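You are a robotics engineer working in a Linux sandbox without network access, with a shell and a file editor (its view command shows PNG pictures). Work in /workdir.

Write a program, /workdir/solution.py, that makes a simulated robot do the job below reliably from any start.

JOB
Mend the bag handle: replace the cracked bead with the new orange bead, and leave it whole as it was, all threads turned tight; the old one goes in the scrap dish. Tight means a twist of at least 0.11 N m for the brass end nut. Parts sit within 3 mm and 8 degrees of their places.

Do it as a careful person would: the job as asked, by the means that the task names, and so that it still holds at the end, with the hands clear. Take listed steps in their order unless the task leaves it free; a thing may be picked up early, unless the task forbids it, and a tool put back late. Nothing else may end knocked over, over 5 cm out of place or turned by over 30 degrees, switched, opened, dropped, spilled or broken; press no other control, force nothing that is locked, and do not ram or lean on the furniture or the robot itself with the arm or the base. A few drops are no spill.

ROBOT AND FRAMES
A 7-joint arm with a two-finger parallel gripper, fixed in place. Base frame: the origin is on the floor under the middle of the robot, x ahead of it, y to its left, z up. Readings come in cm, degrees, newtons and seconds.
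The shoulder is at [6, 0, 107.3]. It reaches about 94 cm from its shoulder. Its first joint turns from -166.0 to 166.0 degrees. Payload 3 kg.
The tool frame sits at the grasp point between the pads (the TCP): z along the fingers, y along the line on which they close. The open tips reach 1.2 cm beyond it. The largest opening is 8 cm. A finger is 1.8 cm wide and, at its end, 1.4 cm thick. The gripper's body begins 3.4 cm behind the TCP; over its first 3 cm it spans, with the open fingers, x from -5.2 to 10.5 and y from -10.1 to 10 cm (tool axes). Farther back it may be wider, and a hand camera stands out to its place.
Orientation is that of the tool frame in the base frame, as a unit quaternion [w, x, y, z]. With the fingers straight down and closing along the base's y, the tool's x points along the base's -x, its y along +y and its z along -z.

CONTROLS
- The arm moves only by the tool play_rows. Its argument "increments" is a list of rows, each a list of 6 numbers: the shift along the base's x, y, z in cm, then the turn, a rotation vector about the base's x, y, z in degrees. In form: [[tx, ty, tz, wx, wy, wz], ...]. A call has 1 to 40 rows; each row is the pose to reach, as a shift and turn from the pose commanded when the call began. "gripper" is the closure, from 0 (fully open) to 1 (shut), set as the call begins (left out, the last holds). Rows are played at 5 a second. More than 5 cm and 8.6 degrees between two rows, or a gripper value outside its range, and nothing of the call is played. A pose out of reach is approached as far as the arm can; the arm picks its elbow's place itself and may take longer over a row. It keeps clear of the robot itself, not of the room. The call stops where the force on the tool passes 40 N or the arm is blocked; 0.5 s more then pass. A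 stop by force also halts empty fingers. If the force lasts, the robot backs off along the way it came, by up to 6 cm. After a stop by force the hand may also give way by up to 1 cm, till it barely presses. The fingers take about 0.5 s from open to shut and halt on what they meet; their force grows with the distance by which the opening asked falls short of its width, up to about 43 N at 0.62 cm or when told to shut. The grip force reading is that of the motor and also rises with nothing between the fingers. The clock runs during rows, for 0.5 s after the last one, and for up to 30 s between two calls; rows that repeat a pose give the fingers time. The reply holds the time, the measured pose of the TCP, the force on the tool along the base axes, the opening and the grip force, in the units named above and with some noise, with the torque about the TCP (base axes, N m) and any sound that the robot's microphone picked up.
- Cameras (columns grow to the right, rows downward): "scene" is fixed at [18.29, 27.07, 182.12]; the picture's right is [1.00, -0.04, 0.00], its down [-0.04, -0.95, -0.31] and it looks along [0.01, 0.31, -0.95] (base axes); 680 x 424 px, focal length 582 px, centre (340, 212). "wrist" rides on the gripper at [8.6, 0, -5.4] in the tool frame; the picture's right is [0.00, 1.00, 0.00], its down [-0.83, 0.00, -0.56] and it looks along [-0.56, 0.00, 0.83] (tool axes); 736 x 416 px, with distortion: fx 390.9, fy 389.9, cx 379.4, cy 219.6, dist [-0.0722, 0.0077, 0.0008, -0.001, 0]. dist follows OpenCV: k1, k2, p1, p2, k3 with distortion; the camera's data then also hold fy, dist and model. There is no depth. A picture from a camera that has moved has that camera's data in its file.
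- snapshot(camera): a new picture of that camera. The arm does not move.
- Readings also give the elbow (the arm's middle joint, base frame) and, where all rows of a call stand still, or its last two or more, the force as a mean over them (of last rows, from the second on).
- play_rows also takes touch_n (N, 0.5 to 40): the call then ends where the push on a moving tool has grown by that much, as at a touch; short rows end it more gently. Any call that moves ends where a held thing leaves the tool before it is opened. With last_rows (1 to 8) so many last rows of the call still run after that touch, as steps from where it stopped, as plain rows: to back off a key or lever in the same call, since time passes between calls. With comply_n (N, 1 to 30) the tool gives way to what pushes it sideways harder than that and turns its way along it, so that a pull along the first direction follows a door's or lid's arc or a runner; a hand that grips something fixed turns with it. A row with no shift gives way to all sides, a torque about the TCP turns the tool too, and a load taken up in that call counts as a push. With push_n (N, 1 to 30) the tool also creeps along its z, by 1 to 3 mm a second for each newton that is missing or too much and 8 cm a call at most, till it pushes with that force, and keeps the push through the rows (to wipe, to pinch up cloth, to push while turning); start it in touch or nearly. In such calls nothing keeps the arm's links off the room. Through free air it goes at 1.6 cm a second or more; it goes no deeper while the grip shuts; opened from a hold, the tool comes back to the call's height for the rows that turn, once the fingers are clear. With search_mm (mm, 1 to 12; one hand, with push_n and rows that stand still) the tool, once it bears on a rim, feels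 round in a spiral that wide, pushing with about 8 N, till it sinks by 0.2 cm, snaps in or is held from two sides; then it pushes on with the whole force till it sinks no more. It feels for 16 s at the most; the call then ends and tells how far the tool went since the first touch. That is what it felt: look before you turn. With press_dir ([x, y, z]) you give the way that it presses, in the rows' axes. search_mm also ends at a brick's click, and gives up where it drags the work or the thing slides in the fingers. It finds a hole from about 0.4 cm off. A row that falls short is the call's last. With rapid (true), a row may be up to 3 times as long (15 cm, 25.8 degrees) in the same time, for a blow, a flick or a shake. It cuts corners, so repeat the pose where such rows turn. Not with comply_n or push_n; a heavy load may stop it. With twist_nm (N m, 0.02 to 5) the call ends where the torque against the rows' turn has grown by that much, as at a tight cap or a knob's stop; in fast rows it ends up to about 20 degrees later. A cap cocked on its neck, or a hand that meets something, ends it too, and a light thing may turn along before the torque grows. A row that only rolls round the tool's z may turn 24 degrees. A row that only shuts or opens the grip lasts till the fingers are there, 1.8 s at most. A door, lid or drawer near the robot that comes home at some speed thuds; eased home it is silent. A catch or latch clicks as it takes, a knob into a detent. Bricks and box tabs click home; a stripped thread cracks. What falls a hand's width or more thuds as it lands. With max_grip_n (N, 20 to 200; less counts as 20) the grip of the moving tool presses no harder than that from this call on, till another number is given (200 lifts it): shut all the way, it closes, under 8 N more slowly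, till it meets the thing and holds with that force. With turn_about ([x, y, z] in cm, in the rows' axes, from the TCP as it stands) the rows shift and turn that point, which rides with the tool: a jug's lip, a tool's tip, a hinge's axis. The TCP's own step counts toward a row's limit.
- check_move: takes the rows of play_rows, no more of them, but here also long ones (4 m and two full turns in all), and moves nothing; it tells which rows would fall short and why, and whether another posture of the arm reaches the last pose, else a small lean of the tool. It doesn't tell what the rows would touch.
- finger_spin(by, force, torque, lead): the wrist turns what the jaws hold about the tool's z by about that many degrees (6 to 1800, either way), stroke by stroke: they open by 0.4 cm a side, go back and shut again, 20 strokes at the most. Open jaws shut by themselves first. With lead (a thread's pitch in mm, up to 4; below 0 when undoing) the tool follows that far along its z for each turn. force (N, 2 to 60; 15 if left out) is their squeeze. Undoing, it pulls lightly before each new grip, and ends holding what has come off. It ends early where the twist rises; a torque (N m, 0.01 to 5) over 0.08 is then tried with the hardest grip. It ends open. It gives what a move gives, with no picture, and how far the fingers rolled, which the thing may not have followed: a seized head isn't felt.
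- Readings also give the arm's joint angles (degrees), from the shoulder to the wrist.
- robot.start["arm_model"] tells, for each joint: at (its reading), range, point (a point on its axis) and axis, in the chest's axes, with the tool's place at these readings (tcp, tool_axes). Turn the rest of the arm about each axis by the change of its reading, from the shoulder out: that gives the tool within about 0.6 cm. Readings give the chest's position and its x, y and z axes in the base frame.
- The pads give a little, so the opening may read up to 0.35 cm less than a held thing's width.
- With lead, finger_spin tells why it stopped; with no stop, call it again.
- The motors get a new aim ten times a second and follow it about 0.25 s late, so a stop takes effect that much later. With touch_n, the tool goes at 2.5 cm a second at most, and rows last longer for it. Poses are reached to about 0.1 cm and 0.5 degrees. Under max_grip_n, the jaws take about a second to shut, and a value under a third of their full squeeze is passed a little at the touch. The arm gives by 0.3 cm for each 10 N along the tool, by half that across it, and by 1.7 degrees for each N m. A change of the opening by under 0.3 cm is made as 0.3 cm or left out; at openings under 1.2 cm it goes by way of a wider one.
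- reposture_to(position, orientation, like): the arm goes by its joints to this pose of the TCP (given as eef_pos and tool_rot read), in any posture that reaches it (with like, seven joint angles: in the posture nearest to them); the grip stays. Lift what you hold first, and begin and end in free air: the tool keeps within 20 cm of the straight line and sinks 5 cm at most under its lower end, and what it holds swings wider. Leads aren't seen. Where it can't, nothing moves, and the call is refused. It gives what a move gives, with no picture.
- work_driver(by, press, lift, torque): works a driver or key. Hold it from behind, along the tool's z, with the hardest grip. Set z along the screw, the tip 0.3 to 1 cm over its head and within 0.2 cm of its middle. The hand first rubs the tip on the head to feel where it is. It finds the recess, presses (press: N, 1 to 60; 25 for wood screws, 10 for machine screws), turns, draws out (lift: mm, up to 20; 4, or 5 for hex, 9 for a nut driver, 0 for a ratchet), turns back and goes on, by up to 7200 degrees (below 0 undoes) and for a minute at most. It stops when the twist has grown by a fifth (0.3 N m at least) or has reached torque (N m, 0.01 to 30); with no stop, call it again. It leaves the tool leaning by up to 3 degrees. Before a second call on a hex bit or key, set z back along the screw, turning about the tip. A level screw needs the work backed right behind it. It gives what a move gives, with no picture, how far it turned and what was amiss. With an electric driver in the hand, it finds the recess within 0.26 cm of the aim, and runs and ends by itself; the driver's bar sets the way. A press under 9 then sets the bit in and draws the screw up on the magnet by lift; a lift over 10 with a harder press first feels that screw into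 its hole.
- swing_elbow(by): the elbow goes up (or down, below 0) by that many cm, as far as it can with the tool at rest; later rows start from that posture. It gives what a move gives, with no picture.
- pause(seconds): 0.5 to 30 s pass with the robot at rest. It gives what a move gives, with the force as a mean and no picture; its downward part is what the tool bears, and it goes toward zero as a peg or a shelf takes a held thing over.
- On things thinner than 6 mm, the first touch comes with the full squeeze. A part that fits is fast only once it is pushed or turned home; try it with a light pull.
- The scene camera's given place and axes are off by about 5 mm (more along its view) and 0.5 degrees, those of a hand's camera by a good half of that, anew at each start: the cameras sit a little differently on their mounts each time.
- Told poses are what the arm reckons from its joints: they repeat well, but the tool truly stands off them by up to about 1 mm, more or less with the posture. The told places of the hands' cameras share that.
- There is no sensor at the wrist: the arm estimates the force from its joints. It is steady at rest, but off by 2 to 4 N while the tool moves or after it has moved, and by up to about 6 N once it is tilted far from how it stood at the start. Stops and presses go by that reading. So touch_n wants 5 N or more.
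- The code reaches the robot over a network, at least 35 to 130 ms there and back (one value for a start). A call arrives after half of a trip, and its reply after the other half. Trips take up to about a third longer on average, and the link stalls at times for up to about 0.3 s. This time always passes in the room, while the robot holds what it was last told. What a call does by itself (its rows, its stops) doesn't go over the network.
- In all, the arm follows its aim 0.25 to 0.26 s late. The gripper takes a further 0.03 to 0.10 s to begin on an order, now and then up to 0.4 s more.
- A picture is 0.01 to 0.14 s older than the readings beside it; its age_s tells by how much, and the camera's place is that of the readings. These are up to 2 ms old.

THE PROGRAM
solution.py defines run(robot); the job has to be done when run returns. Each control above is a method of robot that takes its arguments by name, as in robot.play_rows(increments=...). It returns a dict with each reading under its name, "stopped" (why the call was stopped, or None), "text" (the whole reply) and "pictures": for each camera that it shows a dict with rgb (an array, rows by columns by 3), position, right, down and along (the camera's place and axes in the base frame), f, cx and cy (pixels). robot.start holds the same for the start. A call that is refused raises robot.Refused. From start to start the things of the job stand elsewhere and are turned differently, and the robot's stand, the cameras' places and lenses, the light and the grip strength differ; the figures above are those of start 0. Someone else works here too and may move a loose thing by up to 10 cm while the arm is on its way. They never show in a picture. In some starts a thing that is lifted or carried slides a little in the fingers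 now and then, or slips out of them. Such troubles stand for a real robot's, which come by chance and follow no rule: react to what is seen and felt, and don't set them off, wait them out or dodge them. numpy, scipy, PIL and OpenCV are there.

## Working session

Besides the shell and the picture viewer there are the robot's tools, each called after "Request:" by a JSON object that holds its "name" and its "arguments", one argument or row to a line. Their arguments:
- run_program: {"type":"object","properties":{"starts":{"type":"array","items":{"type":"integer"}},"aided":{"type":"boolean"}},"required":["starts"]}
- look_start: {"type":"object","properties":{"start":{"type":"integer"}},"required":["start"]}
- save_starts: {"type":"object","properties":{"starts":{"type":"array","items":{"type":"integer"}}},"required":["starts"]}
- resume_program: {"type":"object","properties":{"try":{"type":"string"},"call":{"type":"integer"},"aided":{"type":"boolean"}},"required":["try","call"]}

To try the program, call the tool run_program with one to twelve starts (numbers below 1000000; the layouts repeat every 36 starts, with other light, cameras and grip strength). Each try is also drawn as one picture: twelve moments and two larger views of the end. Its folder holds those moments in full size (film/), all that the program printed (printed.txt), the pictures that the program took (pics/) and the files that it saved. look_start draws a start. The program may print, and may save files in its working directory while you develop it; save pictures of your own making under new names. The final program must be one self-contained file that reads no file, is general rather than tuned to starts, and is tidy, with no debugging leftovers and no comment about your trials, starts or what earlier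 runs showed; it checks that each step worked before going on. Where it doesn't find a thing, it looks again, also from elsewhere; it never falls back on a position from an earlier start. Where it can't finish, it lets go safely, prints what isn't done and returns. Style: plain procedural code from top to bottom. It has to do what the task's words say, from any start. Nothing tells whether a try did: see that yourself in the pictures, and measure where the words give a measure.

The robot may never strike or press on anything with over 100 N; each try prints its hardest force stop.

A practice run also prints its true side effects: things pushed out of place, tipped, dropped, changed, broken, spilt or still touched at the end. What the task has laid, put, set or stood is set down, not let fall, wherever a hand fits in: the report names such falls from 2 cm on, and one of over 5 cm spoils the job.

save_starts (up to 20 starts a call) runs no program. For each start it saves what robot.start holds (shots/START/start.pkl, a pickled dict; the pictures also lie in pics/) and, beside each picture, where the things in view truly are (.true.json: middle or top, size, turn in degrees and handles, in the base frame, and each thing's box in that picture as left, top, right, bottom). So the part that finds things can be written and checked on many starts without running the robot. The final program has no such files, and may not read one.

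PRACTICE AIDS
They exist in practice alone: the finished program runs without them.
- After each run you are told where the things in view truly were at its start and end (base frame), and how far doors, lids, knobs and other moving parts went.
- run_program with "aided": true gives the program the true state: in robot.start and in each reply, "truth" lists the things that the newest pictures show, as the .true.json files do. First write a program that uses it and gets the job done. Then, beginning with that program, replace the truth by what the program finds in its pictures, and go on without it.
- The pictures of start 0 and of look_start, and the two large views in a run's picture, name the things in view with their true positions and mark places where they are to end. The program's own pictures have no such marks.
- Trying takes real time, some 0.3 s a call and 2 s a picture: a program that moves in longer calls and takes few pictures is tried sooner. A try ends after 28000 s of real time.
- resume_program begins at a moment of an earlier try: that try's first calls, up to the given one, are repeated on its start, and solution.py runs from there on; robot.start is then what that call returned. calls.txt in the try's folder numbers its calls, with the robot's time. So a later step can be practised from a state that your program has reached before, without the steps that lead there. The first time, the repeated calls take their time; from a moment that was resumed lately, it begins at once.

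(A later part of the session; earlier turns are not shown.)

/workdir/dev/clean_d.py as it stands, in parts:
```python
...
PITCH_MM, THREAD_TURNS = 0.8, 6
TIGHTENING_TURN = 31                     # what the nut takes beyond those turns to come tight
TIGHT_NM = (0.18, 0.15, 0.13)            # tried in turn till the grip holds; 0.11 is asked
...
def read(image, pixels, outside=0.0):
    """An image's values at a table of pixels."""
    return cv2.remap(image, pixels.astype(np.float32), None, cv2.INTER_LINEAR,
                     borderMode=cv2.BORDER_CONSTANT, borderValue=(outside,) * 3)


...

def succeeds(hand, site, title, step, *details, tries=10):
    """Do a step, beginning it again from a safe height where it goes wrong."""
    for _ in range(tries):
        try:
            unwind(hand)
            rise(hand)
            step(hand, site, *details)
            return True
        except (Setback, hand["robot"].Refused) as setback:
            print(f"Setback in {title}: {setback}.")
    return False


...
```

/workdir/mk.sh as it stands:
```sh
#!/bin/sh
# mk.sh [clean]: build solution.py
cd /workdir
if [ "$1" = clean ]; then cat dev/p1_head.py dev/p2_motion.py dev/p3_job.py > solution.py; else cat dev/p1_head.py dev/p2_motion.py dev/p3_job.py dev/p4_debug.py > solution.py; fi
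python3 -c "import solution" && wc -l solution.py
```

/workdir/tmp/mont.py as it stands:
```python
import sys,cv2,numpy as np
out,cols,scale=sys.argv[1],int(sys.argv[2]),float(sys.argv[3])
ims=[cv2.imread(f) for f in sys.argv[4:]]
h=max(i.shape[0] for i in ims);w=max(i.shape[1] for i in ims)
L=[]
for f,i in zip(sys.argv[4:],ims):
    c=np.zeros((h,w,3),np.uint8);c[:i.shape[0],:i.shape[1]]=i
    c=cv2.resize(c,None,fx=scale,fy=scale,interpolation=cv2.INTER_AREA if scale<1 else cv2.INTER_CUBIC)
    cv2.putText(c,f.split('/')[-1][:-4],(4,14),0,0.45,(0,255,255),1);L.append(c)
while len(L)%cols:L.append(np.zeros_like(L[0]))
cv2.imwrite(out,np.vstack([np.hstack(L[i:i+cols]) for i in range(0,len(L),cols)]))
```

Request:
{"name": "run_program", "arguments": {
  "starts": [144,145,146,147,148,149,150,151,152,153,154,155]
}}

```text
start 144: the program ran to its end; ended at 670 s after 202 calls; force stops 0; side effects: none; picture: runs/048_start144/film.png
truly, at the start (base frame, cm): cream bead middle [40.5, 65.0, 78.3], turned 0.0 degrees; green bead middle [40.5, 65.0, 80.5], turned 0.0 degrees; orange bead middle [8.0, 58.5, 75.6], turned 0.0 degrees; green bead middle [40.5, 65.0, 84.9], turned 0.0 degrees; cream bead middle [40.5, 65.0, 87.1], turned 0.0 degrees; handle rod middle [40.5, 65.0, 81.7], turned 0.0 degrees; brass end nut middle [40.5, 65.0, 89.8], turned 0.0 degrees; cracked bead middle [40.5, 65.0, 82.7], turned 0.0 degrees; scrap dish top [7.5, 72.5, 74.5], turned 0.0 degrees; bead tray middle [12.5, 57.5, 74.5], turned 0.0 degrees
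truly, at the end (base frame, cm): cream bead middle [40.5, 65.0, 78.3], turned 0.0 degrees; green bead middle [40.5, 65.0, 80.5], turned 0.0 degrees; orange bead middle [40.5, 65.0, 82.7], turned -26.0 degrees; green bead middle [40.5, 65.0, 84.9], turned -6.0 degrees; cream bead middle [40.5, 65.0, 87.1], turned -1.0 degrees; handle rod middle [40.5, 65.0, 81.7], turned 0.0 degrees; brass end nut middle [40.5, 65.0, 89.8], turned 3.0 degrees; cracked bead middle [7.2, 72.5, 75.6], turned 27.0 degrees; scrap dish top [7.5, 72.5, 74.5], turned 0.0 degrees; scrap dish middle [7.5, 72.5, 75.3], turned 0.0 degrees; bead tray middle [12.5, 57.5, 74.5], turned 0.0 degrees; bag handle leaflet middle [5.6, 91.5, 87.3], turned 0.0 degrees
The handle is mended, its nut is tight and the cracked bead is in the scrap dish.

start 145: the program ran to its end; ended at 692 s after 212 calls; force stops 0; side effects: none; picture: runs/048_start145/film.png
truly, at the start (base frame, cm): cream bead middle [35.5, 60.0, 78.3], turned 0.0 degrees; green bead middle [35.5, 60.0, 80.5], turned 0.0 degrees; orange bead middle [3.0, 53.5, 75.6], turned 0.0 degrees; green bead middle [35.5, 60.0, 84.9], turned 0.0 degrees; cream bead middle [35.5, 60.0, 87.1], turned 0.0 degrees; handle rod middle [35.5, 60.0, 81.7], turned 0.0 degrees; brass end nut middle [35.5, 60.0, 89.8], turned 0.0 degrees; cracked bead middle [35.5, 60.0, 82.7], turned 0.0 degrees; scrap dish top [15.5, 65.4, 74.5], turned -5.0 degrees
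truly, at the end (base frame, cm): cream bead middle [35.5, 60.0, 78.3], turned 0.0 degrees; green bead middle [35.5, 60.0, 80.5], turned 0.0 degrees; orange bead middle [35.5, 60.0, 82.7], turned -33.0 degrees; green bead middle [35.5, 60.0, 84.9], turned -11.0 degrees; cream bead middle [35.5, 60.0, 87.1], turned -10.0 degrees; handle rod middle [35.5, 60.0, 81.7], turned 0.0 degrees; brass end nut middle [35.5, 60.0, 89.8], turned -178.0 degrees; cracked bead middle [15.3, 65.3, 75.6], turned 8.0 degrees; scrap dish top [15.5, 65.4, 74.5], turned -5.0 degrees; scrap dish middle [15.5, 65.4, 75.3], turned -5.0 degrees; bead tray middle [7.5, 52.5, 74.5], turned 0.0 degrees; bag handle leaflet middle [2.6, 91.5, 87.3], turned -15.0 degrees
Setback in threading the orange bead: the orange part is no longer where it was.
The handle is mended, its nut is tight and the cracked bead is in the scrap dish.

start 146: the program ran to its end; ended at 836 s after 297 calls; force stops 0; side effects: none; picture: runs/048_start146/film.png
truly, at the start (base frame, cm): cream bead middle [35.5, 60.0, 78.3], turned 0.0 degrees; green bead middle [35.5, 60.0, 80.5], turned 0.0 degrees; orange bead middle [3.0, 53.5, 75.6], turned 0.0 degrees; green bead middle [35.5, 60.0, 84.9], turned 0.0 degrees; cream bead middle [35.5, 60.0, 87.1], turned 0.0 degrees; handle rod middle [35.5, 60.0, 81.7], turned 0.0 degrees; brass end nut middle [35.5, 60.0, 89.8], turned 0.0 degrees; cracked bead middle [35.5, 60.0, 82.7], turned 0.0 degrees; scrap dish top [26.7, 49.9, 74.5], turned -135.0 degrees; scrap dish middle [26.7, 49.9, 75.3], turned -135.0 degrees
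truly, at the end (base frame, cm): cream bead middle [35.5, 60.0, 78.3], turned 0.0 degrees; green bead middle [35.5, 60.0, 80.5], turned 0.0 degrees; orange bead middle [35.5, 60.0, 82.7], turned -30.0 degrees; green bead middle [35.5, 60.0, 84.9], turned -2.0 degrees; cream bead middle [35.5, 60.0, 87.1], turned -8.0 degrees; handle rod middle [35.5, 60.0, 81.7], turned 0.0 degrees; brass end nut middle [35.5, 60.0, 89.8], turned -179.0 degrees; cracked bead middle [26.8, 50.1, 75.6], turned -56.0 degrees; scrap dish top [26.7, 49.9, 74.5], turned -135.0 degrees; scrap dish middle [26.7, 49.9, 75.3], turned -135.0 degrees; bead tray middle [7.5, 52.5, 74.5], turned 0.0 degrees
Setback in screwing the nut tight: the part slipped out of the fingers.
Setback in screwing the nut tight: the nut part needs a new grip.
Setback in screwing the nut tight: the nut part is no longer where it was.
Setback in screwing the nut tight: the part slipped out of the fingers.
Setback in screwing the nut tight: the nut part needs a new grip.
The handle is mended, its nut is tight and the cracked bead is in the scrap dish.

start 147: the program ran to its end; ended at 889 s after 301 calls; force stops 0; side effects: none; picture: runs/048_start147/film.png
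truly, at the start (base frame, cm): cream bead middle [40.5, 60.0, 78.3], turned 0.0 degrees; green bead middle [40.5, 60.0, 80.5], turned 0.0 degrees; orange bead middle [8.0, 53.5, 75.6], turned 0.0 degrees; green bead middle [40.5, 60.0, 84.9], turned 0.0 degrees; cream bead middle [40.5, 60.0, 87.1], turned 0.0 degrees; handle rod middle [40.5, 60.0, 81.7], turned 0.0 degrees; brass end nut middle [40.5, 60.0, 89.8], turned 0.0 degrees; cracked bead middle [40.5, 60.0, 82.7], turned 0.0 degrees; scrap dish top [7.5, 67.5, 74.5], turned 0.0 degrees
truly, at the end (base frame, cm): cream bead middle [40.5, 60.0, 78.3], turned 1.0 degrees; green bead middle [40.5, 60.0, 80.5], turned 1.0 degrees; orange bead middle [40.5, 60.0, 82.7], turned -26.0 degrees; green bead middle [40.5, 60.0, 84.9], turned -12.0 degrees; cream bead middle [40.5, 60.0, 87.1], turned -14.0 degrees; handle rod middle [40.5, 60.0, 81.7], turned 0.0 degrees; brass end nut middle [40.5, 60.0, 89.8], turned -175.0 degrees; cracked bead middle [7.2, 67.3, 75.6], turned 31.0 degrees; scrap dish top [7.5, 67.5, 74.5], turned 0.0 degrees; scrap dish middle [7.5, 67.5, 75.3], turned 0.0 degrees; bead tray middle [12.5, 52.5, 74.5], turned 0.0 degrees; bag handle leaflet middle [-1.8, 94.0, 87.3], turned -1.0 degrees
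Setback in screwing the nut tight: the part slipped out of the fingers.
Setback in screwing the nut tight: the nut part needs a new grip.
Setback in screwing the nut tight: the nut part needs a new grip.
Setback in screwing the nut tight: the nut part needs a new grip.
Setback in screwing the nut tight: the nut part needs a new grip.
The handle is mended, its nut is tight and the cracked bead is in the scrap dish.

start 148: the program ran to its end; ended at 728 s after 216 calls; force stops 0; side effects: none; picture: runs/048_start148/film.png
truly, at the start (base frame, cm): cream bead middle [60.5, 17.3, 78.3], turned -45.0 degrees; green bead middle [60.5, 17.3, 80.5], turned -45.0 degrees; orange bead middle [32.9, 35.7, 75.6], turned -45.0 degrees; green bead middle [60.5, 17.3, 84.9], turned -45.0 degrees; cream bead middle [60.5, 17.3, 87.1], turned -45.0 degrees; handle rod middle [60.5, 17.3, 81.7], turned -45.0 degrees; brass end nut middle [60.5, 17.3, 89.8], turned -45.0 degrees; cracked bead middle [60.5, 17.3, 82.7], turned -45.0 degrees; scrap dish top [42.4, 46.0, 74.5], turned -45.0 degrees; scrap dish middle [42.4, 46.0, 75.3], turned -45.0 degrees; bead tray middle [35.4, 31.8, 74.5], turned -45.0 degrees; bag handle leaflet middle [53.1, 65.6, 87.3], turned -56.0 degrees
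truly, at the end (base frame, cm): cream bead middle [60.5, 17.3, 78.3], turned -46.0 degrees; green bead middle [60.5, 17.3, 80.5], turned -46.0 degrees; orange bead middle [60.5, 17.3, 82.7], turned -82.0 degrees; green bead middle [60.5, 17.3, 84.9], turned -50.0 degrees; cream bead middle [60.4, 17.3, 87.1], turned -55.0 degrees; handle rod middle [60.5, 17.3, 81.7], turned -45.0 degrees; brass end nut middle [60.5, 17.3, 89.8], turned 135.0 degrees; cracked bead middle [42.1, 46.0, 75.6], turned -23.0 degrees; scrap dish top [42.4, 46.0, 74.5], turned -45.0 degrees; scrap dish middle [42.4, 46.0, 75.3], turned -45.0 degrees; bead tray middle [35.4, 31.8, 74.5], turned -45.0 degrees; bag handle leaflet middle [53.1, 65.6, 87.3], turned -56.0 degrees
The handle is mended, its nut is tight and the cracked bead is in the scrap dish.

start 149: the program ran to its end; ended at 709 s after 207 calls; force stops 0; side effects: none; picture: runs/048_start149/film.png
truly, at the start (base frame, cm): cream bead middle [45.5, 55.0, 78.3], turned 0.0 degrees; green bead middle [45.5, 55.0, 80.5], turned 0.0 degrees; orange bead middle [13.0, 48.5, 75.6], turned 0.0 degrees; green bead middle [45.5, 55.0, 84.9], turned 0.0 degrees; cream bead middle [45.5, 55.0, 87.1], turned 0.0 degrees; handle rod middle [45.5, 55.0, 81.7], turned 0.0 degrees; brass end nut middle [45.5, 55.0, 89.8], turned 0.0 degrees; cracked bead middle [45.5, 55.0, 82.7], turned 0.0 degrees; scrap dish top [33.9, 56.0, 74.5], turned -81.0 degrees
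truly, at the end (base frame, cm): cream bead middle [45.5, 55.0, 78.3], turned 0.0 degrees; green bead middle [45.5, 55.0, 80.5], turned 0.0 degrees; orange bead middle [45.5, 55.0, 82.7], turned -19.0 degrees; green bead middle [45.4, 55.0, 84.9], turned -18.0 degrees; cream bead middle [45.5, 55.0, 87.1], turned -1.0 degrees; handle rod middle [45.5, 55.0, 81.7], turned 0.0 degrees; brass end nut middle [45.5, 55.0, 89.8], turned -176.0 degrees; cracked bead middle [34.0, 55.9, 75.6], turned 9.0 degrees; scrap dish top [33.9, 56.0, 74.5], turned -81.0 degrees; scrap dish middle [33.9, 56.0, 75.3], turned -81.0 degrees; bead tray middle [17.5, 47.5, 74.5], turned 0.0 degrees; bag handle leaflet middle [15.2, 89.7, 87.3], turned 10.0 degrees; repair slip middle [54.5, 78.0, 74.0], turned 7.0 degrees
The handle is mended, its nut is tight and the cracked bead is in the scrap dish.

start 150: the program ran to its end; ended at 682 s after 202 calls; force stops 0; side effects: none; picture: runs/048_start150/film.png
truly, at the start (base frame, cm): cream bead middle [35.5, 65.0, 78.3], turned 0.0 degrees; green bead middle [35.5, 65.0, 80.5], turned 0.0 degrees; orange bead middle [3.0, 58.5, 75.6], turned 0.0 degrees; green bead middle [35.5, 65.0, 84.9], turned 0.0 degrees; cream bead middle [35.5, 65.0, 87.1], turned 0.0 degrees; brass end nut middle [35.5, 65.0, 89.8], turned 0.0 degrees; cracked bead middle [35.5, 65.0, 82.7], turned 0.0 degrees; scrap dish top [2.5, 72.5, 74.5], turned 0.0 degrees
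truly, at the end (base frame, cm): cream bead middle [35.5, 65.0, 78.3], turned 0.0 degrees; green bead middle [35.5, 65.0, 80.5], turned 0.0 degrees; orange bead middle [35.5, 65.0, 82.7], turned -28.0 degrees; green bead middle [35.5, 65.0, 84.9], turned -5.0 degrees; cream bead middle [35.5, 65.0, 87.1], turned -5.0 degrees; handle rod middle [35.5, 65.0, 81.7], turned 0.0 degrees; brass end nut middle [35.5, 65.0, 89.8], turned -2.0 degrees; cracked bead middle [2.5, 72.5, 75.6], turned 26.0 degrees; scrap dish top [2.5, 72.5, 74.5], turned 0.0 degrees; scrap dish middle [2.5, 72.5, 75.3], turned 0.0 degrees; bead tray middle [7.5, 57.5, 74.5], turned 0.0 degrees; bag handle leaflet middle [-4.4, 94.5, 87.3], turned 6.0 degrees
The handle is mended, its nut is tight and the cracked bead is in the scrap dish.

start 151: the program ran to its end; ended at 688 s after 203 calls; force stops 0; side effects: none; picture: runs/048_start151/film.png
truly, at the start (base frame, cm): cream bead middle [35.5, 65.0, 78.3], turned 0.0 degrees; green bead middle [35.5, 65.0, 80.5], turned 0.0 degrees; orange bead middle [3.0, 58.5, 75.6], turned 0.0 degrees; green bead middle [35.5, 65.0, 84.9], turned 0.0 degrees; cream bead middle [35.5, 65.0, 87.1], turned 0.0 degrees; handle rod middle [35.5, 65.0, 81.7], turned 0.0 degrees; brass end nut middle [35.5, 65.0, 89.8], turned 0.0 degrees; cracked bead middle [35.5, 65.0, 82.7], turned 0.0 degrees; scrap dish top [2.5, 72.5, 74.5], turned 0.0 degrees
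truly, at the end (base frame, cm): cream bead middle [35.5, 65.0, 78.3], turned 0.0 degrees; green bead middle [35.5, 65.0, 80.5], turned -1.0 degrees; orange bead middle [35.5, 65.0, 82.7], turned -28.0 degrees; green bead middle [35.5, 65.0, 84.9], turned -6.0 degrees; cream bead middle [35.5, 65.0, 87.1], turned 9.0 degrees; handle rod middle [35.5, 65.0, 81.7], turned 0.0 degrees; brass end nut middle [35.5, 65.0, 89.8], turned -180.0 degrees; cracked bead middle [2.4, 72.5, 75.6], turned -8.0 degrees; scrap dish top [2.5, 72.4, 74.5], turned 0.0 degrees; scrap dish middle [2.5, 72.4, 75.3], turned 0.0 degrees; bead tray middle [7.5, 57.5, 74.5], turned 0.0 degrees; bag handle leaflet middle [-9.2, 91.6, 87.3], turned 7.0 degrees
The handle is mended, its nut is tight and the cracked bead is in the scrap dish.

start 152: the program ran to its end; ended at 682 s after 222 calls; force stops 0; side effects: none; picture: runs/048_start152/film.png
truly, at the start (base frame, cm): cream bead middle [45.5, 65.0, 78.3], turned 0.0 degrees; green bead middle [45.5, 65.0, 80.5], turned 0.0 degrees; orange bead middle [13.0, 58.5, 75.6], turned 0.0 degrees; green bead middle [45.5, 65.0, 84.9], turned 0.0 degrees; cream bead middle [45.5, 65.0, 87.1], turned 0.0 degrees; handle rod middle [45.5, 65.0, 81.7], turned 0.0 degrees; brass end nut middle [45.5, 65.0, 89.8], turned 0.0 degrees; cracked bead middle [45.5, 65.0, 82.7], turned 0.0 degrees; scrap dish top [12.5, 72.5, 74.5], turned 0.0 degrees; bead tray middle [17.5, 57.5, 74.5], turned 0.0 degrees; scrap dish middle [12.5, 72.5, 75.3], turned 0.0 degrees
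truly, at the end (base frame, cm): cream bead middle [45.5, 65.0, 78.3], turned 0.0 degrees; green bead middle [45.5, 65.0, 80.5], turned 0.0 degrees; orange bead middle [45.5, 65.0, 82.7], turned -16.0 degrees; green bead middle [45.5, 65.0, 84.9], turned -2.0 degrees; cream bead middle [45.5, 65.0, 87.1], turned 14.0 degrees; handle rod middle [45.5, 65.0, 81.7], turned 0.0 degrees; brass end nut middle [45.5, 65.0, 89.8], turned -175.0 degrees; cracked bead middle [12.6, 72.6, 75.6], turned -35.0 degrees; scrap dish top [12.5, 72.6, 74.5], turned 0.0 degrees; scrap dish middle [12.5, 72.6, 75.3], turned 0.0 degrees; bead tray middle [17.5, 57.5, 74.5], turned 0.0 degrees; bag handle leaflet middle [0.0, 95.7, 87.3], turned 8.0 degrees
The handle is mended, its nut is tight and the cracked bead is in the scrap dish.

start 153: the program ran to its end; ended at 693 s after 216 calls; force stops 0; side effects: none; picture: runs/048_start153/film.png
truly, at the start (base frame, cm): cream bead middle [45.5, 65.0, 78.3], turned 0.0 degrees; green bead middle [45.5, 65.0, 80.5], turned 0.0 degrees; orange bead middle [13.0, 58.5, 75.6], turned 0.0 degrees; green bead middle [45.5, 65.0, 84.9], turned 0.0 degrees; cream bead middle [45.5, 65.0, 87.1], turned 0.0 degrees; brass end nut middle [45.5, 65.0, 89.8], turned 0.0 degrees; cracked bead middle [45.5, 65.0, 82.7], turned 0.0 degrees; scrap dish top [12.5, 72.5, 74.5], turned 0.0 degrees
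truly, at the end (base frame, cm): cream bead middle [45.5, 65.0, 78.3], turned 0.0 degrees; green bead middle [45.5, 65.0, 80.5], turned 0.0 degrees; orange bead middle [45.5, 65.0, 82.7], turned -23.0 degrees; green bead middle [45.5, 65.0, 84.9], turned -1.0 degrees; cream bead middle [45.5, 65.0, 87.1], turned -5.0 degrees; handle rod middle [45.5, 65.0, 81.7], turned 0.0 degrees; brass end nut middle [45.5, 65.0, 89.8], turned -173.0 degrees; cracked bead middle [12.3, 72.4, 75.6], turned 25.0 degrees; scrap dish top [12.5, 72.6, 74.5], turned 0.0 degrees; scrap dish middle [12.5, 72.6, 75.3], turned 0.0 degrees; bead tray middle [17.5, 57.5, 74.5], turned 0.0 degrees; bag handle leaflet middle [11.6, 95.0, 87.3], turned 19.0 degrees
The handle is mended, its nut is tight and the cracked bead is in the scrap dish.

start 154: the program ran to its end; ended at 755 s after 212 calls; force stops 0; side effects: none; picture: runs/048_start154/film.png
truly, at the start (base frame, cm): cream bead middle [35.5, 65.0, 78.3], turned 0.0 degrees; green bead middle [35.5, 65.0, 80.5], turned 0.0 degrees; orange bead middle [3.0, 58.5, 75.6], turned 0.0 degrees; green bead middle [35.5, 65.0, 84.9], turned 0.0 degrees; cream bead middle [35.5, 65.0, 87.1], turned 0.0 degrees; brass end nut middle [35.5, 65.0, 89.8], turned 0.0 degrees; cracked bead middle [35.5, 65.0, 82.7], turned 0.0 degrees; scrap dish top [2.5, 72.5, 74.5], turned 0.0 degrees
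truly, at the end (base frame, cm): cream bead middle [35.5, 65.0, 78.3], turned 0.0 degrees; green bead middle [35.5, 65.0, 80.5], turned 0.0 degrees; orange bead middle [35.5, 65.0, 82.7], turned -29.0 degrees; green bead middle [35.5, 65.0, 84.9], turned -8.0 degrees; cream bead middle [35.4, 65.0, 87.1], turned -9.0 degrees; handle rod middle [35.5, 65.0, 81.7], turned 0.0 degrees; brass end nut middle [35.5, 65.0, 89.8], turned -173.0 degrees; cracked bead middle [2.2, 72.3, 75.6], turned 21.0 degrees; scrap dish top [2.4, 72.5, 74.5], turned 0.0 degrees; scrap dish middle [2.4, 72.5, 75.3], turned 0.0 degrees; bead tray middle [7.5, 57.5, 74.5], turned 0.0 degrees; bag handle leaflet middle [2.7, 101.7, 87.3], turned 4.0 degrees
The handle is mended, its nut is tight and the cracked bead is in the scrap dish.

start 155: the program ran to its end; ended at 686 s after 202 calls; force stops 0; side effects: none; picture: runs/048_start155/film.png
truly, at the start (base frame, cm): cream bead middle [35.5, 65.0, 78.3], turned 0.0 degrees; green bead middle [35.5, 65.0, 80.5], turned 0.0 degrees; orange bead middle [3.0, 58.5, 75.6], turned 0.0 degrees; green bead middle [35.5, 65.0, 84.9], turned 0.0 degrees; cream bead middle [35.5, 65.0, 87.1], turned 0.0 degrees; handle rod middle [35.5, 65.0, 81.7], turned 0.0 degrees; brass end nut middle [35.5, 65.0, 89.8], turned 0.0 degrees; cracked bead middle [35.5, 65.0, 82.7], turned 0.0 degrees; scrap dish top [24.4, 61.5, 74.5], turned -70.0 degrees; bead tray middle [7.5, 57.5, 74.5], turned 0.0 degrees; scrap dish middle [24.4, 61.5, 75.3], turned -70.0 degrees
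truly, at the end (base frame, cm): cream bead middle [35.5, 65.0, 78.3], turned 0.0 degrees; green bead middle [35.5, 65.0, 80.5], turned 0.0 degrees; orange bead middle [35.4, 65.0, 82.7], turned -28.0 degrees; green bead middle [35.4, 65.0, 84.9], turned -7.0 degrees; cream bead middle [35.4, 65.0, 87.1], turned -8.0 degrees; handle rod middle [35.5, 65.0, 81.7], turned 0.0 degrees; brass end nut middle [35.5, 65.0, 89.8], turned -177.0 degrees; cracked bead middle [24.3, 61.4, 75.6], turned -1.0 degrees; scrap dish top [24.4, 61.5, 74.5], turned -70.0 degrees; scrap dish middle [24.4, 61.5, 75.3], turned -70.0 degrees; bead tray middle [7.5, 57.5, 74.5], turned 0.0 degrees; bag handle leaflet middle [6.3, 97.9, 87.3], turned 7.0 degrees
The handle is mended, its nut is tight and the cracked bead is in the scrap dish.
```

```bash
cd /workdir; F=$(ls runs/048_start147/pics/*_wrist.png | tail -n 24 | head -n 21); echo $F | sed 's#runs/048_start147/pics/##g'; python3 tmp/mont.py tmp/m.png 4 0.52 $F
```

```text
172_wrist.png 176_wrist.png 183_wrist.png 192_wrist.png 195_wrist.png 200_wrist.png 207_wrist.png 211_wrist.png 217_wrist.png 224_wrist.png 235_wrist.png 240_wrist.png 247_wrist.png 257_wrist.png 262_wrist.png 268_wrist.png 280_wrist.png 284_wrist.png 290_wrist.png 301_wrist.png 305_wrist.png
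```

View /workdir/tmp/m.png

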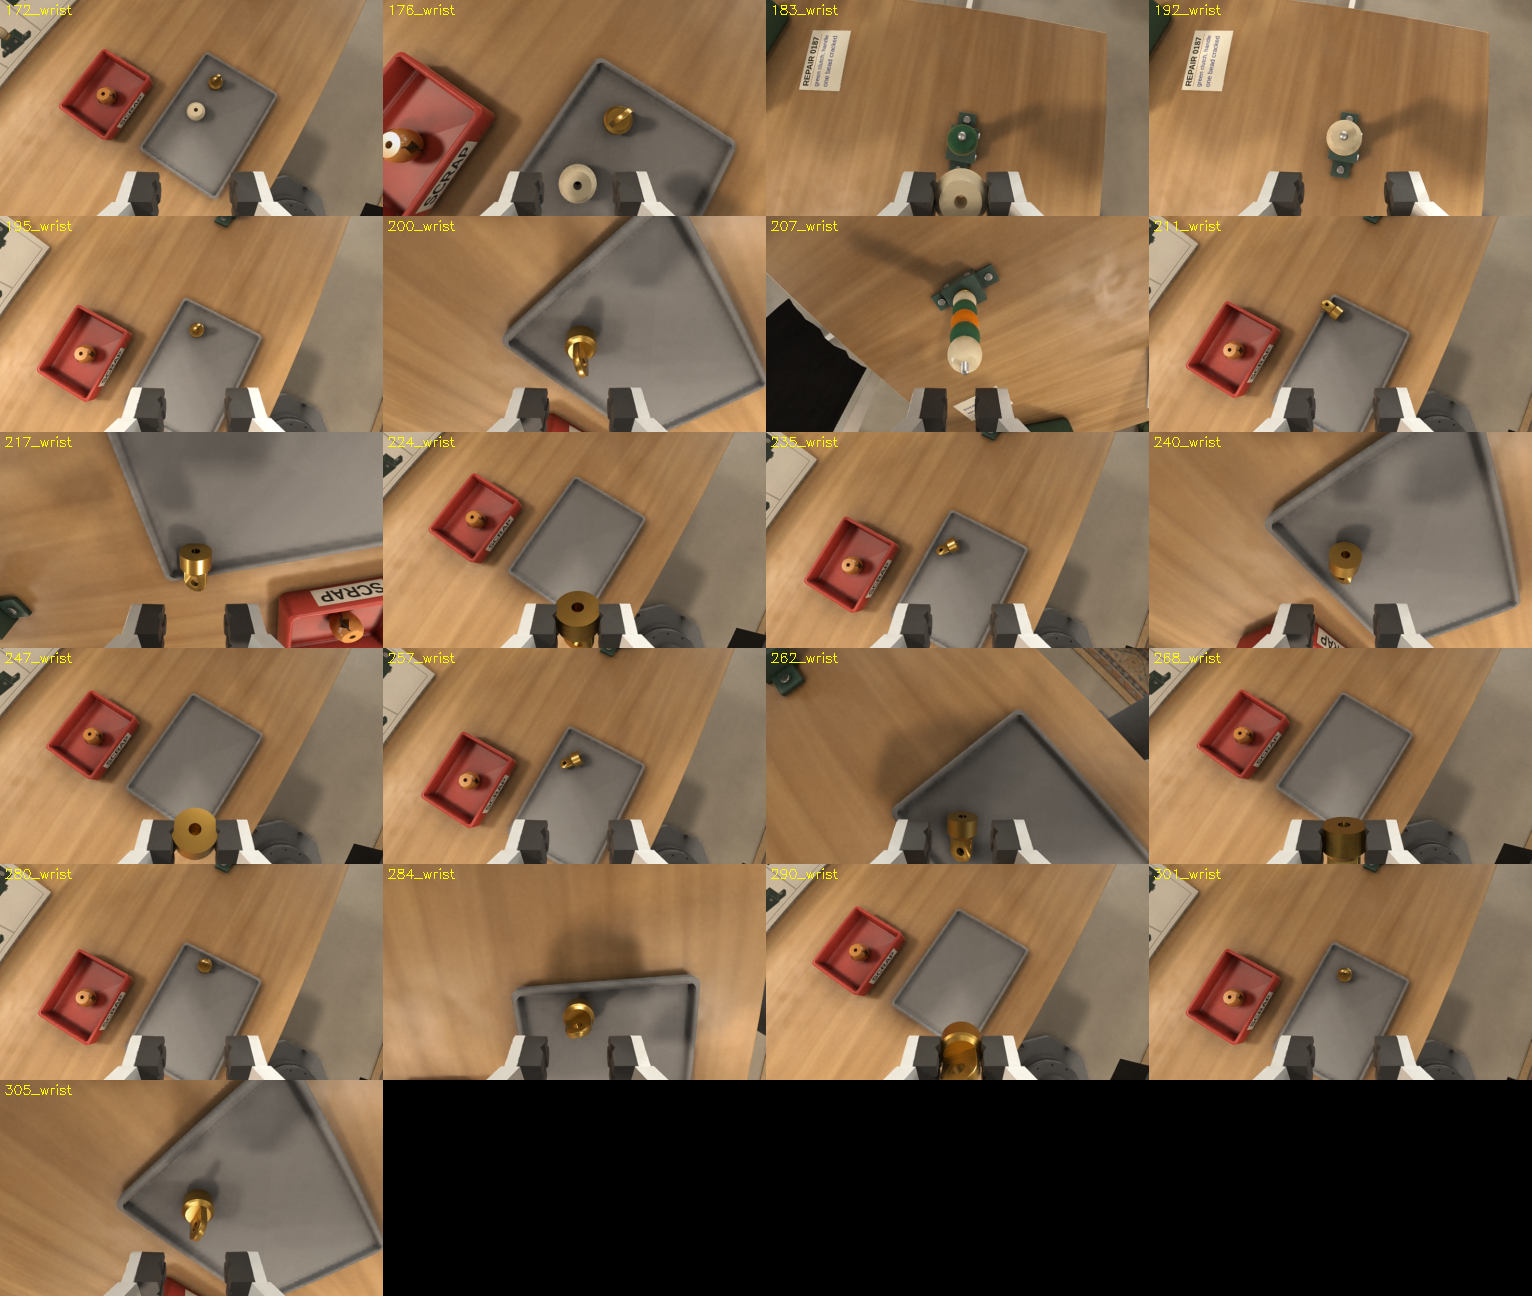

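```bash
cd /workdir && sed -i 's/\*details, tries=10)/*details, tries=15)/' dev/p3_job.py && sed -i 's/^TIGHTENING_TURN = 31 /TIGHTENING_TURN = 28 /' dev/p1_head.py && ./mk.sh clean && awk 'length>100' solution.py | wc -l && cp solution.py dev/clean_e.py && diff dev/clean_d.py dev/clean_e.py; python3 -m pyflakes solution.py 2>&1 | head; grep -n -E "open\(|pickle|truth|debug|TODO" solution.py; python3 - <<'EOF'
import ast,re
src=open('/workdir/solution.py').read(); t=ast.parse(src)
names=[n.name for n in t.body if isinstance(n,(ast.FunctionDef,ast.ClassDef))]
for n in t.body:
    if isinstance(n,ast.Assign): names+=[x.id for x in ast.walk(n.targets[0]) if isinstance(x,ast.Name)]
print('unused:',[n for n in names if len(re.findall(r'\b'+n+r'\b',src))<2])
EOF
```

```text
1373 solution.py
0
36c36
< TIGHTENING_TURN = 31                     # what the nut takes beyond those turns to come tight
---
> TIGHTENING_TURN = 28                     # what the nut takes beyond those turns to come tight
1336c1336
< def succeeds(hand, site, title, step, *details, tries=10):
---
> def succeeds(hand, site, title, step, *details, tries=15):
python3.13: No module named pyflakes
unused: ['run']
```

Request:
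{"name": "run_program", "arguments": {
  "starts": [156,157,158,159,160,161,162,163,164,165,166,167]
}}

```text
start 156: the program ran to its end; ended at 735 s after 226 calls; force stops 0; side effects: none; picture: runs/049_start156/film.png
truly, at the start (base frame, cm): cream bead middle [40.5, 65.0, 78.3], turned 0.0 degrees; green bead middle [40.5, 65.0, 80.5], turned 0.0 degrees; orange bead middle [8.0, 58.5, 75.6], turned 0.0 degrees; green bead middle [40.5, 65.0, 84.9], turned 0.0 degrees; cream bead middle [40.5, 65.0, 87.1], turned 0.0 degrees; handle rod middle [40.5, 65.0, 81.7], turned 0.0 degrees; brass end nut middle [40.5, 65.0, 89.8], turned 0.0 degrees; cracked bead middle [40.5, 65.0, 82.7], turned 0.0 degrees; scrap dish top [32.2, 73.5, 74.5], turned 75.0 degrees; bead tray middle [12.5, 57.5, 74.5], turned 0.0 degrees
truly, at the end (base frame, cm): cream bead middle [40.5, 65.0, 78.3], turned 0.0 degrees; green bead middle [40.5, 65.0, 80.5], turned 0.0 degrees; orange bead middle [40.5, 65.0, 82.7], turned -26.0 degrees; green bead middle [40.5, 65.0, 84.9], turned 115.0 degrees; cream bead middle [40.5, 65.0, 87.1], turned -19.0 degrees; handle rod middle [40.5, 65.0, 81.7], turned 0.0 degrees; brass end nut middle [40.5, 65.0, 89.8], turned 175.0 degrees; cracked bead middle [32.2, 73.6, 75.6], turned -26.0 degrees; scrap dish top [32.2, 73.5, 74.5], turned 75.0 degrees; scrap dish middle [32.2, 73.5, 75.3], turned 75.0 degrees; bead tray middle [12.5, 57.5, 74.5], turned 0.0 degrees; repair slip middle [49.5, 88.0, 74.0], turned 7.0 degrees; bag handle leaflet middle [3.5, 101.2, 87.3], turned 1.0 degrees; clutch bag middle [46.4, 100.6, 81.6], turned -12.0 degrees
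Setback in threading the green bead: the green part needs a new grip.
The handle is mended, its nut is tight and the cracked bead is in the scrap dish.

start 157: the program ran to its end; ended at 705 s after 204 calls; force stops 0; side effects: none; picture: runs/049_start157/film.png
truly, at the start (base frame, cm): cream bead middle [45.5, 60.0, 78.3], turned 0.0 degrees; green bead middle [45.5, 60.0, 80.5], turned 0.0 degrees; orange bead middle [13.0, 53.5, 75.6], turned 0.0 degrees; green bead middle [45.5, 60.0, 84.9], turned 0.0 degrees; cream bead middle [45.5, 60.0, 87.1], turned 0.0 degrees; handle rod middle [45.5, 60.0, 81.7], turned 0.0 degrees; brass end nut middle [45.5, 60.0, 89.8], turned 0.0 degrees; cracked bead middle [45.5, 60.0, 82.7], turned 0.0 degrees; scrap dish top [12.5, 67.5, 74.5], turned 0.0 degrees; bead tray middle [17.5, 52.5, 74.5], turned 0.0 degrees
truly, at the end (base frame, cm): cream bead middle [45.5, 60.0, 78.3], turned 1.0 degrees; green bead middle [45.5, 60.0, 80.5], turned 1.0 degrees; orange bead middle [45.5, 60.0, 82.7], turned -19.0 degrees; green bead middle [45.5, 60.0, 84.9], turned -2.0 degrees; cream bead middle [45.5, 60.0, 87.1], turned 0.0 degrees; handle rod middle [45.5, 60.0, 81.7], turned 0.0 degrees; brass end nut middle [45.5, 60.0, 89.8], turned 178.0 degrees; cracked bead middle [12.1, 67.4, 75.6], turned 10.0 degrees; scrap dish top [12.5, 67.6, 74.5], turned 0.0 degrees; scrap dish middle [12.5, 67.6, 75.3], turned 0.0 degrees; bead tray middle [17.5, 52.5, 74.5], turned 0.0 degrees; bag handle leaflet middle [11.9, 88.4, 87.3], turned 9.0 degrees
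The handle is mended, its nut is tight and the cracked bead is in the scrap dish.

start 158: the program ran to its end; ended at 692 s after 204 calls; force stops 0; side effects: none; picture: runs/049_start158/film.png
truly, at the start (base frame, cm): cream bead middle [35.5, 65.0, 78.3], turned 0.0 degrees; green bead middle [35.5, 65.0, 80.5], turned 0.0 degrees; orange bead middle [3.0, 58.5, 75.6], turned 0.0 degrees; green bead middle [35.5, 65.0, 84.9], turned 0.0 degrees; cream bead middle [35.5, 65.0, 87.1], turned 0.0 degrees; handle rod middle [35.5, 65.0, 81.7], turned 0.0 degrees; brass end nut middle [35.5, 65.0, 89.8], turned 0.0 degrees; cracked bead middle [35.5, 65.0, 82.7], turned 0.0 degrees; scrap dish top [2.5, 72.5, 74.5], turned 0.0 degrees
truly, at the end (base frame, cm): cream bead middle [35.5, 65.0, 78.3], turned -1.0 degrees; green bead middle [35.5, 65.0, 80.5], turned -1.0 degrees; orange bead middle [35.5, 65.0, 82.7], turned -30.0 degrees; green bead middle [35.5, 65.0, 84.9], turned -6.0 degrees; cream bead middle [35.5, 65.0, 87.1], turned -5.0 degrees; handle rod middle [35.5, 65.0, 81.7], turned 0.0 degrees; brass end nut middle [35.5, 65.0, 89.8], turned -179.0 degrees; cracked bead middle [2.2, 72.4, 75.6], turned 23.0 degrees; scrap dish top [2.5, 72.5, 74.5], turned 0.0 degrees; scrap dish middle [2.5, 72.5, 75.3], turned 0.0 degrees; bag handle leaflet middle [-1.0, 89.8, 87.3], turned -3.0 degrees; bead tray middle [7.5, 57.5, 74.5], turned 0.0 degrees
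The handle is mended, its nut is tight and the cracked bead is in the scrap dish.

start 159: the program ran to its end; ended at 731 s after 214 calls; force stops 0; side effects: none; picture: runs/049_start159/film.png
truly, at the start (base frame, cm): cream bead middle [45.5, 60.0, 78.3], turned 0.0 degrees; green bead middle [45.5, 60.0, 80.5], turned 0.0 degrees; orange bead middle [13.0, 53.5, 75.6], turned 0.0 degrees; green bead middle [45.5, 60.0, 84.9], turned 0.0 degrees; cream bead middle [45.5, 60.0, 87.1], turned 0.0 degrees; handle rod middle [45.5, 60.0, 81.7], turned 0.0 degrees; brass end nut middle [45.5, 60.0, 89.8], turned 0.0 degrees; cracked bead middle [45.5, 60.0, 82.7], turned 0.0 degrees; scrap dish top [36.2, 48.7, 74.5], turned 63.0 degrees
truly, at the end (base frame, cm): cream bead middle [45.5, 60.0, 78.3], turned 1.0 degrees; green bead middle [45.5, 60.0, 80.5], turned 0.0 degrees; orange bead middle [45.5, 60.0, 82.7], turned -17.0 degrees; green bead middle [45.5, 60.0, 84.9], turned -2.0 degrees; cream bead middle [45.5, 60.0, 87.1], turned -3.0 degrees; handle rod middle [45.5, 60.0, 81.7], turned 0.0 degrees; brass end nut middle [45.5, 60.0, 89.8], turned -177.0 degrees; cracked bead middle [36.1, 48.8, 75.6], turned -29.0 degrees; scrap dish top [36.2, 48.7, 74.5], turned 63.0 degrees; scrap dish middle [36.2, 48.7, 75.3], turned 63.0 degrees; bead tray middle [17.5, 52.5, 74.5], turned 0.0 degrees
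The handle is mended, its nut is tight and the cracked bead is in the scrap dish.

start 160: the program ran to its end; ended at 682 s after 202 calls; force stops 0; side effects: none; picture: runs/049_start160/film.png
truly, at the start (base frame, cm): cream bead middle [40.5, 65.0, 78.3], turned 0.0 degrees; green bead middle [40.5, 65.0, 80.5], turned 0.0 degrees; orange bead middle [8.0, 58.5, 75.6], turned 0.0 degrees; green bead middle [40.5, 65.0, 84.9], turned 0.0 degrees; cream bead middle [40.5, 65.0, 87.1], turned 0.0 degrees; handle rod middle [40.5, 65.0, 81.7], turned 0.0 degrees; brass end nut middle [40.5, 65.0, 89.8], turned 0.0 degrees; cracked bead middle [40.5, 65.0, 82.7], turned 0.0 degrees; scrap dish top [7.5, 72.5, 74.5], turned 0.0 degrees; bead tray middle [12.5, 57.5, 74.5], turned 0.0 degrees
truly, at the end (base frame, cm): cream bead middle [40.5, 65.0, 78.3], turned 0.0 degrees; green bead middle [40.5, 65.0, 80.5], turned 0.0 degrees; orange bead middle [40.5, 65.0, 82.7], turned -26.0 degrees; green bead middle [40.5, 65.0, 84.9], turned -2.0 degrees; cream bead middle [40.5, 65.0, 87.1], turned -1.0 degrees; handle rod middle [40.5, 65.0, 81.7], turned 0.0 degrees; brass end nut middle [40.5, 65.0, 89.8], turned -2.0 degrees; cracked bead middle [7.0, 72.5, 75.6], turned 26.0 degrees; scrap dish top [7.5, 72.5, 74.5], turned 0.0 degrees; scrap dish middle [7.5, 72.5, 75.3], turned 0.0 degrees; bead tray middle [12.5, 57.5, 74.5], turned 0.0 degrees; bag handle leaflet middle [8.9, 95.8, 87.3], turned -16.0 degrees
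The handle is mended, its nut is tight and the cracked bead is in the scrap dish.

start 161: the program ran to its end; ended at 799 s after 256 calls; force stops 0; side effects: none; picture: runs/049_start161/film.png
truly, at the start (base frame, cm): cream bead middle [40.5, 65.0, 78.3], turned 0.0 degrees; green bead middle [40.5, 65.0, 80.5], turned 0.0 degrees; orange bead middle [8.0, 58.5, 75.6], turned 0.0 degrees; green bead middle [40.5, 65.0, 84.9], turned 0.0 degrees; cream bead middle [40.5, 65.0, 87.1], turned 0.0 degrees; handle rod middle [40.5, 65.0, 81.7], turned 0.0 degrees; brass end nut middle [40.5, 65.0, 89.8], turned 0.0 degrees; cracked bead middle [40.5, 65.0, 82.7], turned 0.0 degrees; scrap dish top [7.5, 72.5, 74.5], turned 0.0 degrees; bead tray middle [12.5, 57.5, 74.5], turned 0.0 degrees
truly, at the end (base frame, cm): cream bead middle [40.5, 65.0, 78.3], turned 0.0 degrees; green bead middle [40.5, 65.0, 80.5], turned 0.0 degrees; orange bead middle [40.5, 65.0, 82.7], turned -13.0 degrees; green bead middle [40.5, 65.0, 84.9], turned 89.0 degrees; cream bead middle [40.5, 65.0, 87.1], turned -11.0 degrees; handle rod middle [40.5, 65.0, 81.7], turned 0.0 degrees; brass end nut middle [40.5, 65.0, 89.8], turned 2.0 degrees; cracked bead middle [7.3, 72.4, 75.6], turned 28.0 degrees; scrap dish top [7.5, 72.5, 74.5], turned 0.0 degrees; scrap dish middle [7.5, 72.5, 75.3], turned 0.0 degrees; bead tray middle [12.5, 57.5, 74.5], turned 0.0 degrees; bag handle leaflet middle [-4.1, 93.5, 87.3], turned 3.0 degrees
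Setback in threading the green bead: the green part is no longer where it was.
Setback in threading the green bead: the green part needs a new grip.
Setback in threading the cream bead: the cream part needs a new grip.
The handle is mended, its nut is tight and the cracked bead is in the scrap dish.

start 162: the program ran to its end; ended at 726 s after 220 calls; force stops 0; side effects: none; picture: runs/049_start162/film.png
truly, at the start (base frame, cm): cream bead middle [35.5, 60.0, 78.3], turned 0.0 degrees; green bead middle [35.5, 60.0, 80.5], turned 0.0 degrees; orange bead middle [3.0, 53.5, 75.6], turned 0.0 degrees; green bead middle [35.5, 60.0, 84.9], turned 0.0 degrees; cream bead middle [35.5, 60.0, 87.1], turned 0.0 degrees; handle rod middle [35.5, 60.0, 81.7], turned 0.0 degrees; brass end nut middle [35.5, 60.0, 89.8], turned 0.0 degrees; cracked bead middle [35.5, 60.0, 82.7], turned 0.0 degrees; scrap dish top [2.5, 67.5, 74.5], turned 0.0 degrees; bead tray middle [7.5, 52.5, 74.5], turned 0.0 degrees
truly, at the end (base frame, cm): cream bead middle [35.5, 60.0, 78.3], turned 0.0 degrees; green bead middle [35.5, 60.0, 80.5], turned 0.0 degrees; orange bead middle [35.5, 60.0, 82.7], turned -29.0 degrees; green bead middle [35.5, 60.0, 84.9], turned -10.0 degrees; cream bead middle [35.5, 60.0, 87.1], turned -10.0 degrees; handle rod middle [35.5, 60.0, 81.7], turned 0.0 degrees; brass end nut middle [35.5, 60.0, 89.8], turned -180.0 degrees; cracked bead middle [2.4, 67.5, 75.6], turned -1.0 degrees; scrap dish top [2.5, 67.5, 74.5], turned 0.0 degrees; scrap dish middle [2.5, 67.5, 75.3], turned 0.0 degrees; bead tray middle [7.5, 52.5, 74.5], turned 0.0 degrees; bag handle leaflet middle [2.0, 96.6, 87.3], turned 6.0 degrees
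Setback in finding the handle: the handle could not be measured.
The handle is mended, its nut is tight and the cracked bead is in the scrap dish.

start 163: the program ran to its end; ended at 721 s after 238 calls; force stops 0; side effects: none; picture: runs/049_start163/film.png
truly, at the start (base frame, cm): cream bead middle [50.5, 65.0, 78.3], turned 0.0 degrees; green bead middle [50.5, 65.0, 80.5], turned 0.0 degrees; orange bead middle [18.0, 58.5, 75.6], turned 0.0 degrees; green bead middle [50.5, 65.0, 84.9], turned 0.0 degrees; cream bead middle [50.5, 65.0, 87.1], turned 0.0 degrees; handle rod middle [50.5, 65.0, 81.7], turned 0.0 degrees; brass end nut middle [50.5, 65.0, 89.8], turned 0.0 degrees; cracked bead middle [50.5, 65.0, 82.7], turned 0.0 degrees; scrap dish top [43.1, 73.3, 74.5], turned 174.0 degrees; bead tray middle [22.5, 57.5, 74.5], turned 0.0 degrees
truly, at the end (base frame, cm): cream bead middle [50.5, 65.0, 78.3], turned 0.0 degrees; green bead middle [50.5, 65.0, 80.5], turned 0.0 degrees; orange bead middle [50.5, 65.0, 82.7], turned -9.0 degrees; green bead middle [50.4, 65.0, 84.9], turned -7.0 degrees; cream bead middle [50.5, 65.0, 87.1], turned -18.0 degrees; handle rod middle [50.5, 65.0, 81.7], turned 0.0 degrees; brass end nut middle [50.5, 65.0, 89.8], turned -178.0 degrees; cracked bead middle [43.0, 73.4, 75.6], turned -31.0 degrees; scrap dish top [43.1, 73.4, 74.5], turned 174.0 degrees; scrap dish middle [43.1, 73.4, 75.3], turned 174.0 degrees; bead tray middle [22.5, 57.5, 74.5], turned 0.0 degrees; bag handle leaflet middle [12.8, 92.9, 87.3], turned -1.0 degrees; repair slip middle [59.5, 88.0, 74.0], turned 7.0 degrees; clutch bag middle [56.4, 100.6, 81.6], turned -12.0 degrees
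The handle is mended, its nut is tight and the cracked bead is in the scrap dish.

start 164: the program ran to its end; ended at 707 s after 204 calls; force stops 0; side effects: none; picture: runs/049_start164/film.png
truly, at the start (base frame, cm): cream bead middle [40.5, 55.0, 78.3], turned 0.0 degrees; green bead middle [40.5, 55.0, 80.5], turned 0.0 degrees; orange bead middle [8.0, 48.5, 75.6], turned 0.0 degrees; green bead middle [40.5, 55.0, 84.9], turned 0.0 degrees; cream bead middle [40.5, 55.0, 87.1], turned 0.0 degrees; handle rod middle [40.5, 55.0, 81.7], turned 0.0 degrees; brass end nut middle [40.5, 55.0, 89.8], turned 0.0 degrees; cracked bead middle [40.5, 55.0, 82.7], turned 0.0 degrees; scrap dish top [7.5, 62.5, 74.5], turned 0.0 degrees; bead tray middle [12.5, 47.5, 74.5], turned 0.0 degrees
truly, at the end (base frame, cm): cream bead middle [40.5, 55.0, 78.3], turned 0.0 degrees; green bead middle [40.5, 55.0, 80.5], turned 0.0 degrees; orange bead middle [40.5, 55.0, 82.7], turned -30.0 degrees; green bead middle [40.5, 55.0, 84.9], turned 1.0 degrees; cream bead middle [40.5, 55.0, 87.1], turned 106.0 degrees; handle rod middle [40.5, 55.0, 81.7], turned 0.0 degrees; brass end nut middle [40.5, 55.0, 89.8], turned -1.0 degrees; cracked bead middle [7.4, 62.3, 75.6], turned 31.0 degrees; scrap dish top [7.5, 62.5, 74.5], turned 0.0 degrees; scrap dish middle [7.5, 62.5, 75.3], turned 0.0 degrees; bead tray middle [12.5, 47.5, 74.5], turned 0.0 degrees; bag handle leaflet middle [6.9, 87.5, 87.3], turned -13.0 degrees
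The handle is mended, its nut is tight and the cracked bead is in the scrap dish.

start 165: the program ran to its end; ended at 681 s after 211 calls; force stops 0; side effects: none; picture: runs/049_start165/film.png
truly, at the start (base frame, cm): cream bead middle [35.5, 65.0, 78.3], turned 0.0 degrees; green bead middle [35.5, 65.0, 80.5], turned 0.0 degrees; orange bead middle [3.0, 58.5, 75.6], turned 0.0 degrees; green bead middle [35.5, 65.0, 84.9], turned 0.0 degrees; cream bead middle [35.5, 65.0, 87.1], turned 0.0 degrees; handle rod middle [35.5, 65.0, 81.7], turned 0.0 degrees; brass end nut middle [35.5, 65.0, 89.8], turned 0.0 degrees; cracked bead middle [35.5, 65.0, 82.7], turned 0.0 degrees; scrap dish top [21.4, 72.0, 74.5], turned -169.0 degrees
truly, at the end (base frame, cm): cream bead middle [35.5, 65.0, 78.3], turned 0.0 degrees; green bead middle [35.5, 65.0, 80.5], turned 0.0 degrees; orange bead middle [35.5, 65.0, 82.7], turned -28.0 degrees; green bead middle [35.5, 65.0, 84.9], turned 17.0 degrees; cream bead middle [35.5, 65.0, 87.1], turned -7.0 degrees; handle rod middle [35.5, 65.0, 81.7], turned 0.0 degrees; brass end nut middle [35.5, 65.0, 89.8], turned 180.0 degrees; cracked bead middle [21.3, 72.0, 75.6], turned -25.0 degrees; scrap dish top [21.4, 72.1, 74.5], turned -169.0 degrees; scrap dish middle [21.4, 72.1, 75.3], turned -169.0 degrees; bead tray middle [7.5, 57.5, 74.5], turned 0.0 degrees; bag handle leaflet middle [-8.1, 95.1, 87.3], turned -17.0 degrees; repair slip middle [44.5, 88.0, 74.0], turned 7.0 degrees
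Setback in threading the green bead: the green part is no longer where it was.
The handle is mended, its nut is tight and the cracked bead is in the scrap dish.

start 166: the program ran to its end; ended at 754 s after 256 calls; force stops 0; side effects: none; picture: runs/049_start166/film.png
truly, at the start (base frame, cm): cream bead middle [40.5, 70.0, 78.3], turned 0.0 degrees; green bead middle [40.5, 70.0, 80.5], turned 0.0 degrees; orange bead middle [8.0, 63.5, 75.6], turned 0.0 degrees; green bead middle [40.5, 70.0, 84.9], turned 0.0 degrees; cream bead middle [40.5, 70.0, 87.1], turned 0.0 degrees; handle rod middle [40.5, 70.0, 81.7], turned 0.0 degrees; brass end nut middle [40.5, 70.0, 89.8], turned 0.0 degrees; cracked bead middle [40.5, 70.0, 82.7], turned 0.0 degrees; scrap dish top [29.4, 63.8, 74.5], turned 99.0 degrees
truly, at the end (base frame, cm): cream bead middle [40.5, 70.0, 78.3], turned 0.0 degrees; green bead middle [40.5, 70.0, 80.5], turned 0.0 degrees; orange bead middle [40.5, 70.0, 82.7], turned 9.0 degrees; green bead middle [40.5, 70.0, 84.9], turned 1.0 degrees; cream bead middle [40.5, 70.0, 87.1], turned 1.0 degrees; handle rod middle [40.5, 70.0, 81.7], turned 0.0 degrees; brass end nut middle [40.5, 70.0, 89.8], turned -6.0 degrees; cracked bead middle [29.2, 63.8, 75.6], turned -18.0 degrees; scrap dish top [29.2, 63.8, 74.5], turned 99.0 degrees; scrap dish middle [29.2, 63.8, 75.3], turned 99.0 degrees; bead tray middle [12.5, 62.5, 74.5], turned 0.0 degrees; bag handle leaflet middle [6.7, 97.0, 87.3], turned -17.0 degrees
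Setback in taking the nut off: the part slipped out of the fingers.
Setback in screwing the nut tight: the nut part needs a new grip.
The handle is mended, its nut is tight and the cracked bead is in the scrap dish.

start 167: the program ran to its end; ended at 702 s after 221 calls; force stops 0; side effects: none; picture: runs/049_start167/film.png
truly, at the start (base frame, cm): cream bead middle [45.5, 65.0, 78.3], turned 0.0 degrees; green bead middle [45.5, 65.0, 80.5], turned 0.0 degrees; orange bead middle [13.0, 58.5, 75.6], turned 0.0 degrees; green bead middle [45.5, 65.0, 84.9], turned 0.0 degrees; cream bead middle [45.5, 65.0, 87.1], turned 0.0 degrees; handle rod middle [45.5, 65.0, 81.7], turned 0.0 degrees; brass end nut middle [45.5, 65.0, 89.8], turned 0.0 degrees; cracked bead middle [45.5, 65.0, 82.7], turned 0.0 degrees; scrap dish top [36.1, 58.3, 74.5], turned 22.0 degrees; bead tray middle [17.5, 57.5, 74.5], turned 0.0 degrees
truly, at the end (base frame, cm): cream bead middle [45.5, 65.0, 78.3], turned 0.0 degrees; green bead middle [45.5, 65.0, 80.5], turned 0.0 degrees; orange bead middle [45.5, 65.0, 82.7], turned -23.0 degrees; green bead middle [45.5, 65.0, 84.9], turned -4.0 degrees; cream bead middle [45.5, 65.0, 87.1], turned -1.0 degrees; handle rod middle [45.5, 65.0, 81.7], turned 0.0 degrees; brass end nut middle [45.5, 65.0, 89.8], turned 166.0 degrees; cracked bead middle [36.0, 58.4, 75.6], turned -56.0 degrees; scrap dish top [36.1, 58.3, 74.5], turned 22.0 degrees; scrap dish middle [36.1, 58.3, 75.3], turned 22.0 degrees; bead tray middle [17.5, 57.5, 74.5], turned 0.0 degrees; bag handle leaflet middle [4.9, 89.1, 87.3], turned 12.0 degrees
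The handle is mended, its nut is tight and the cracked bead is in the scrap dish.
```

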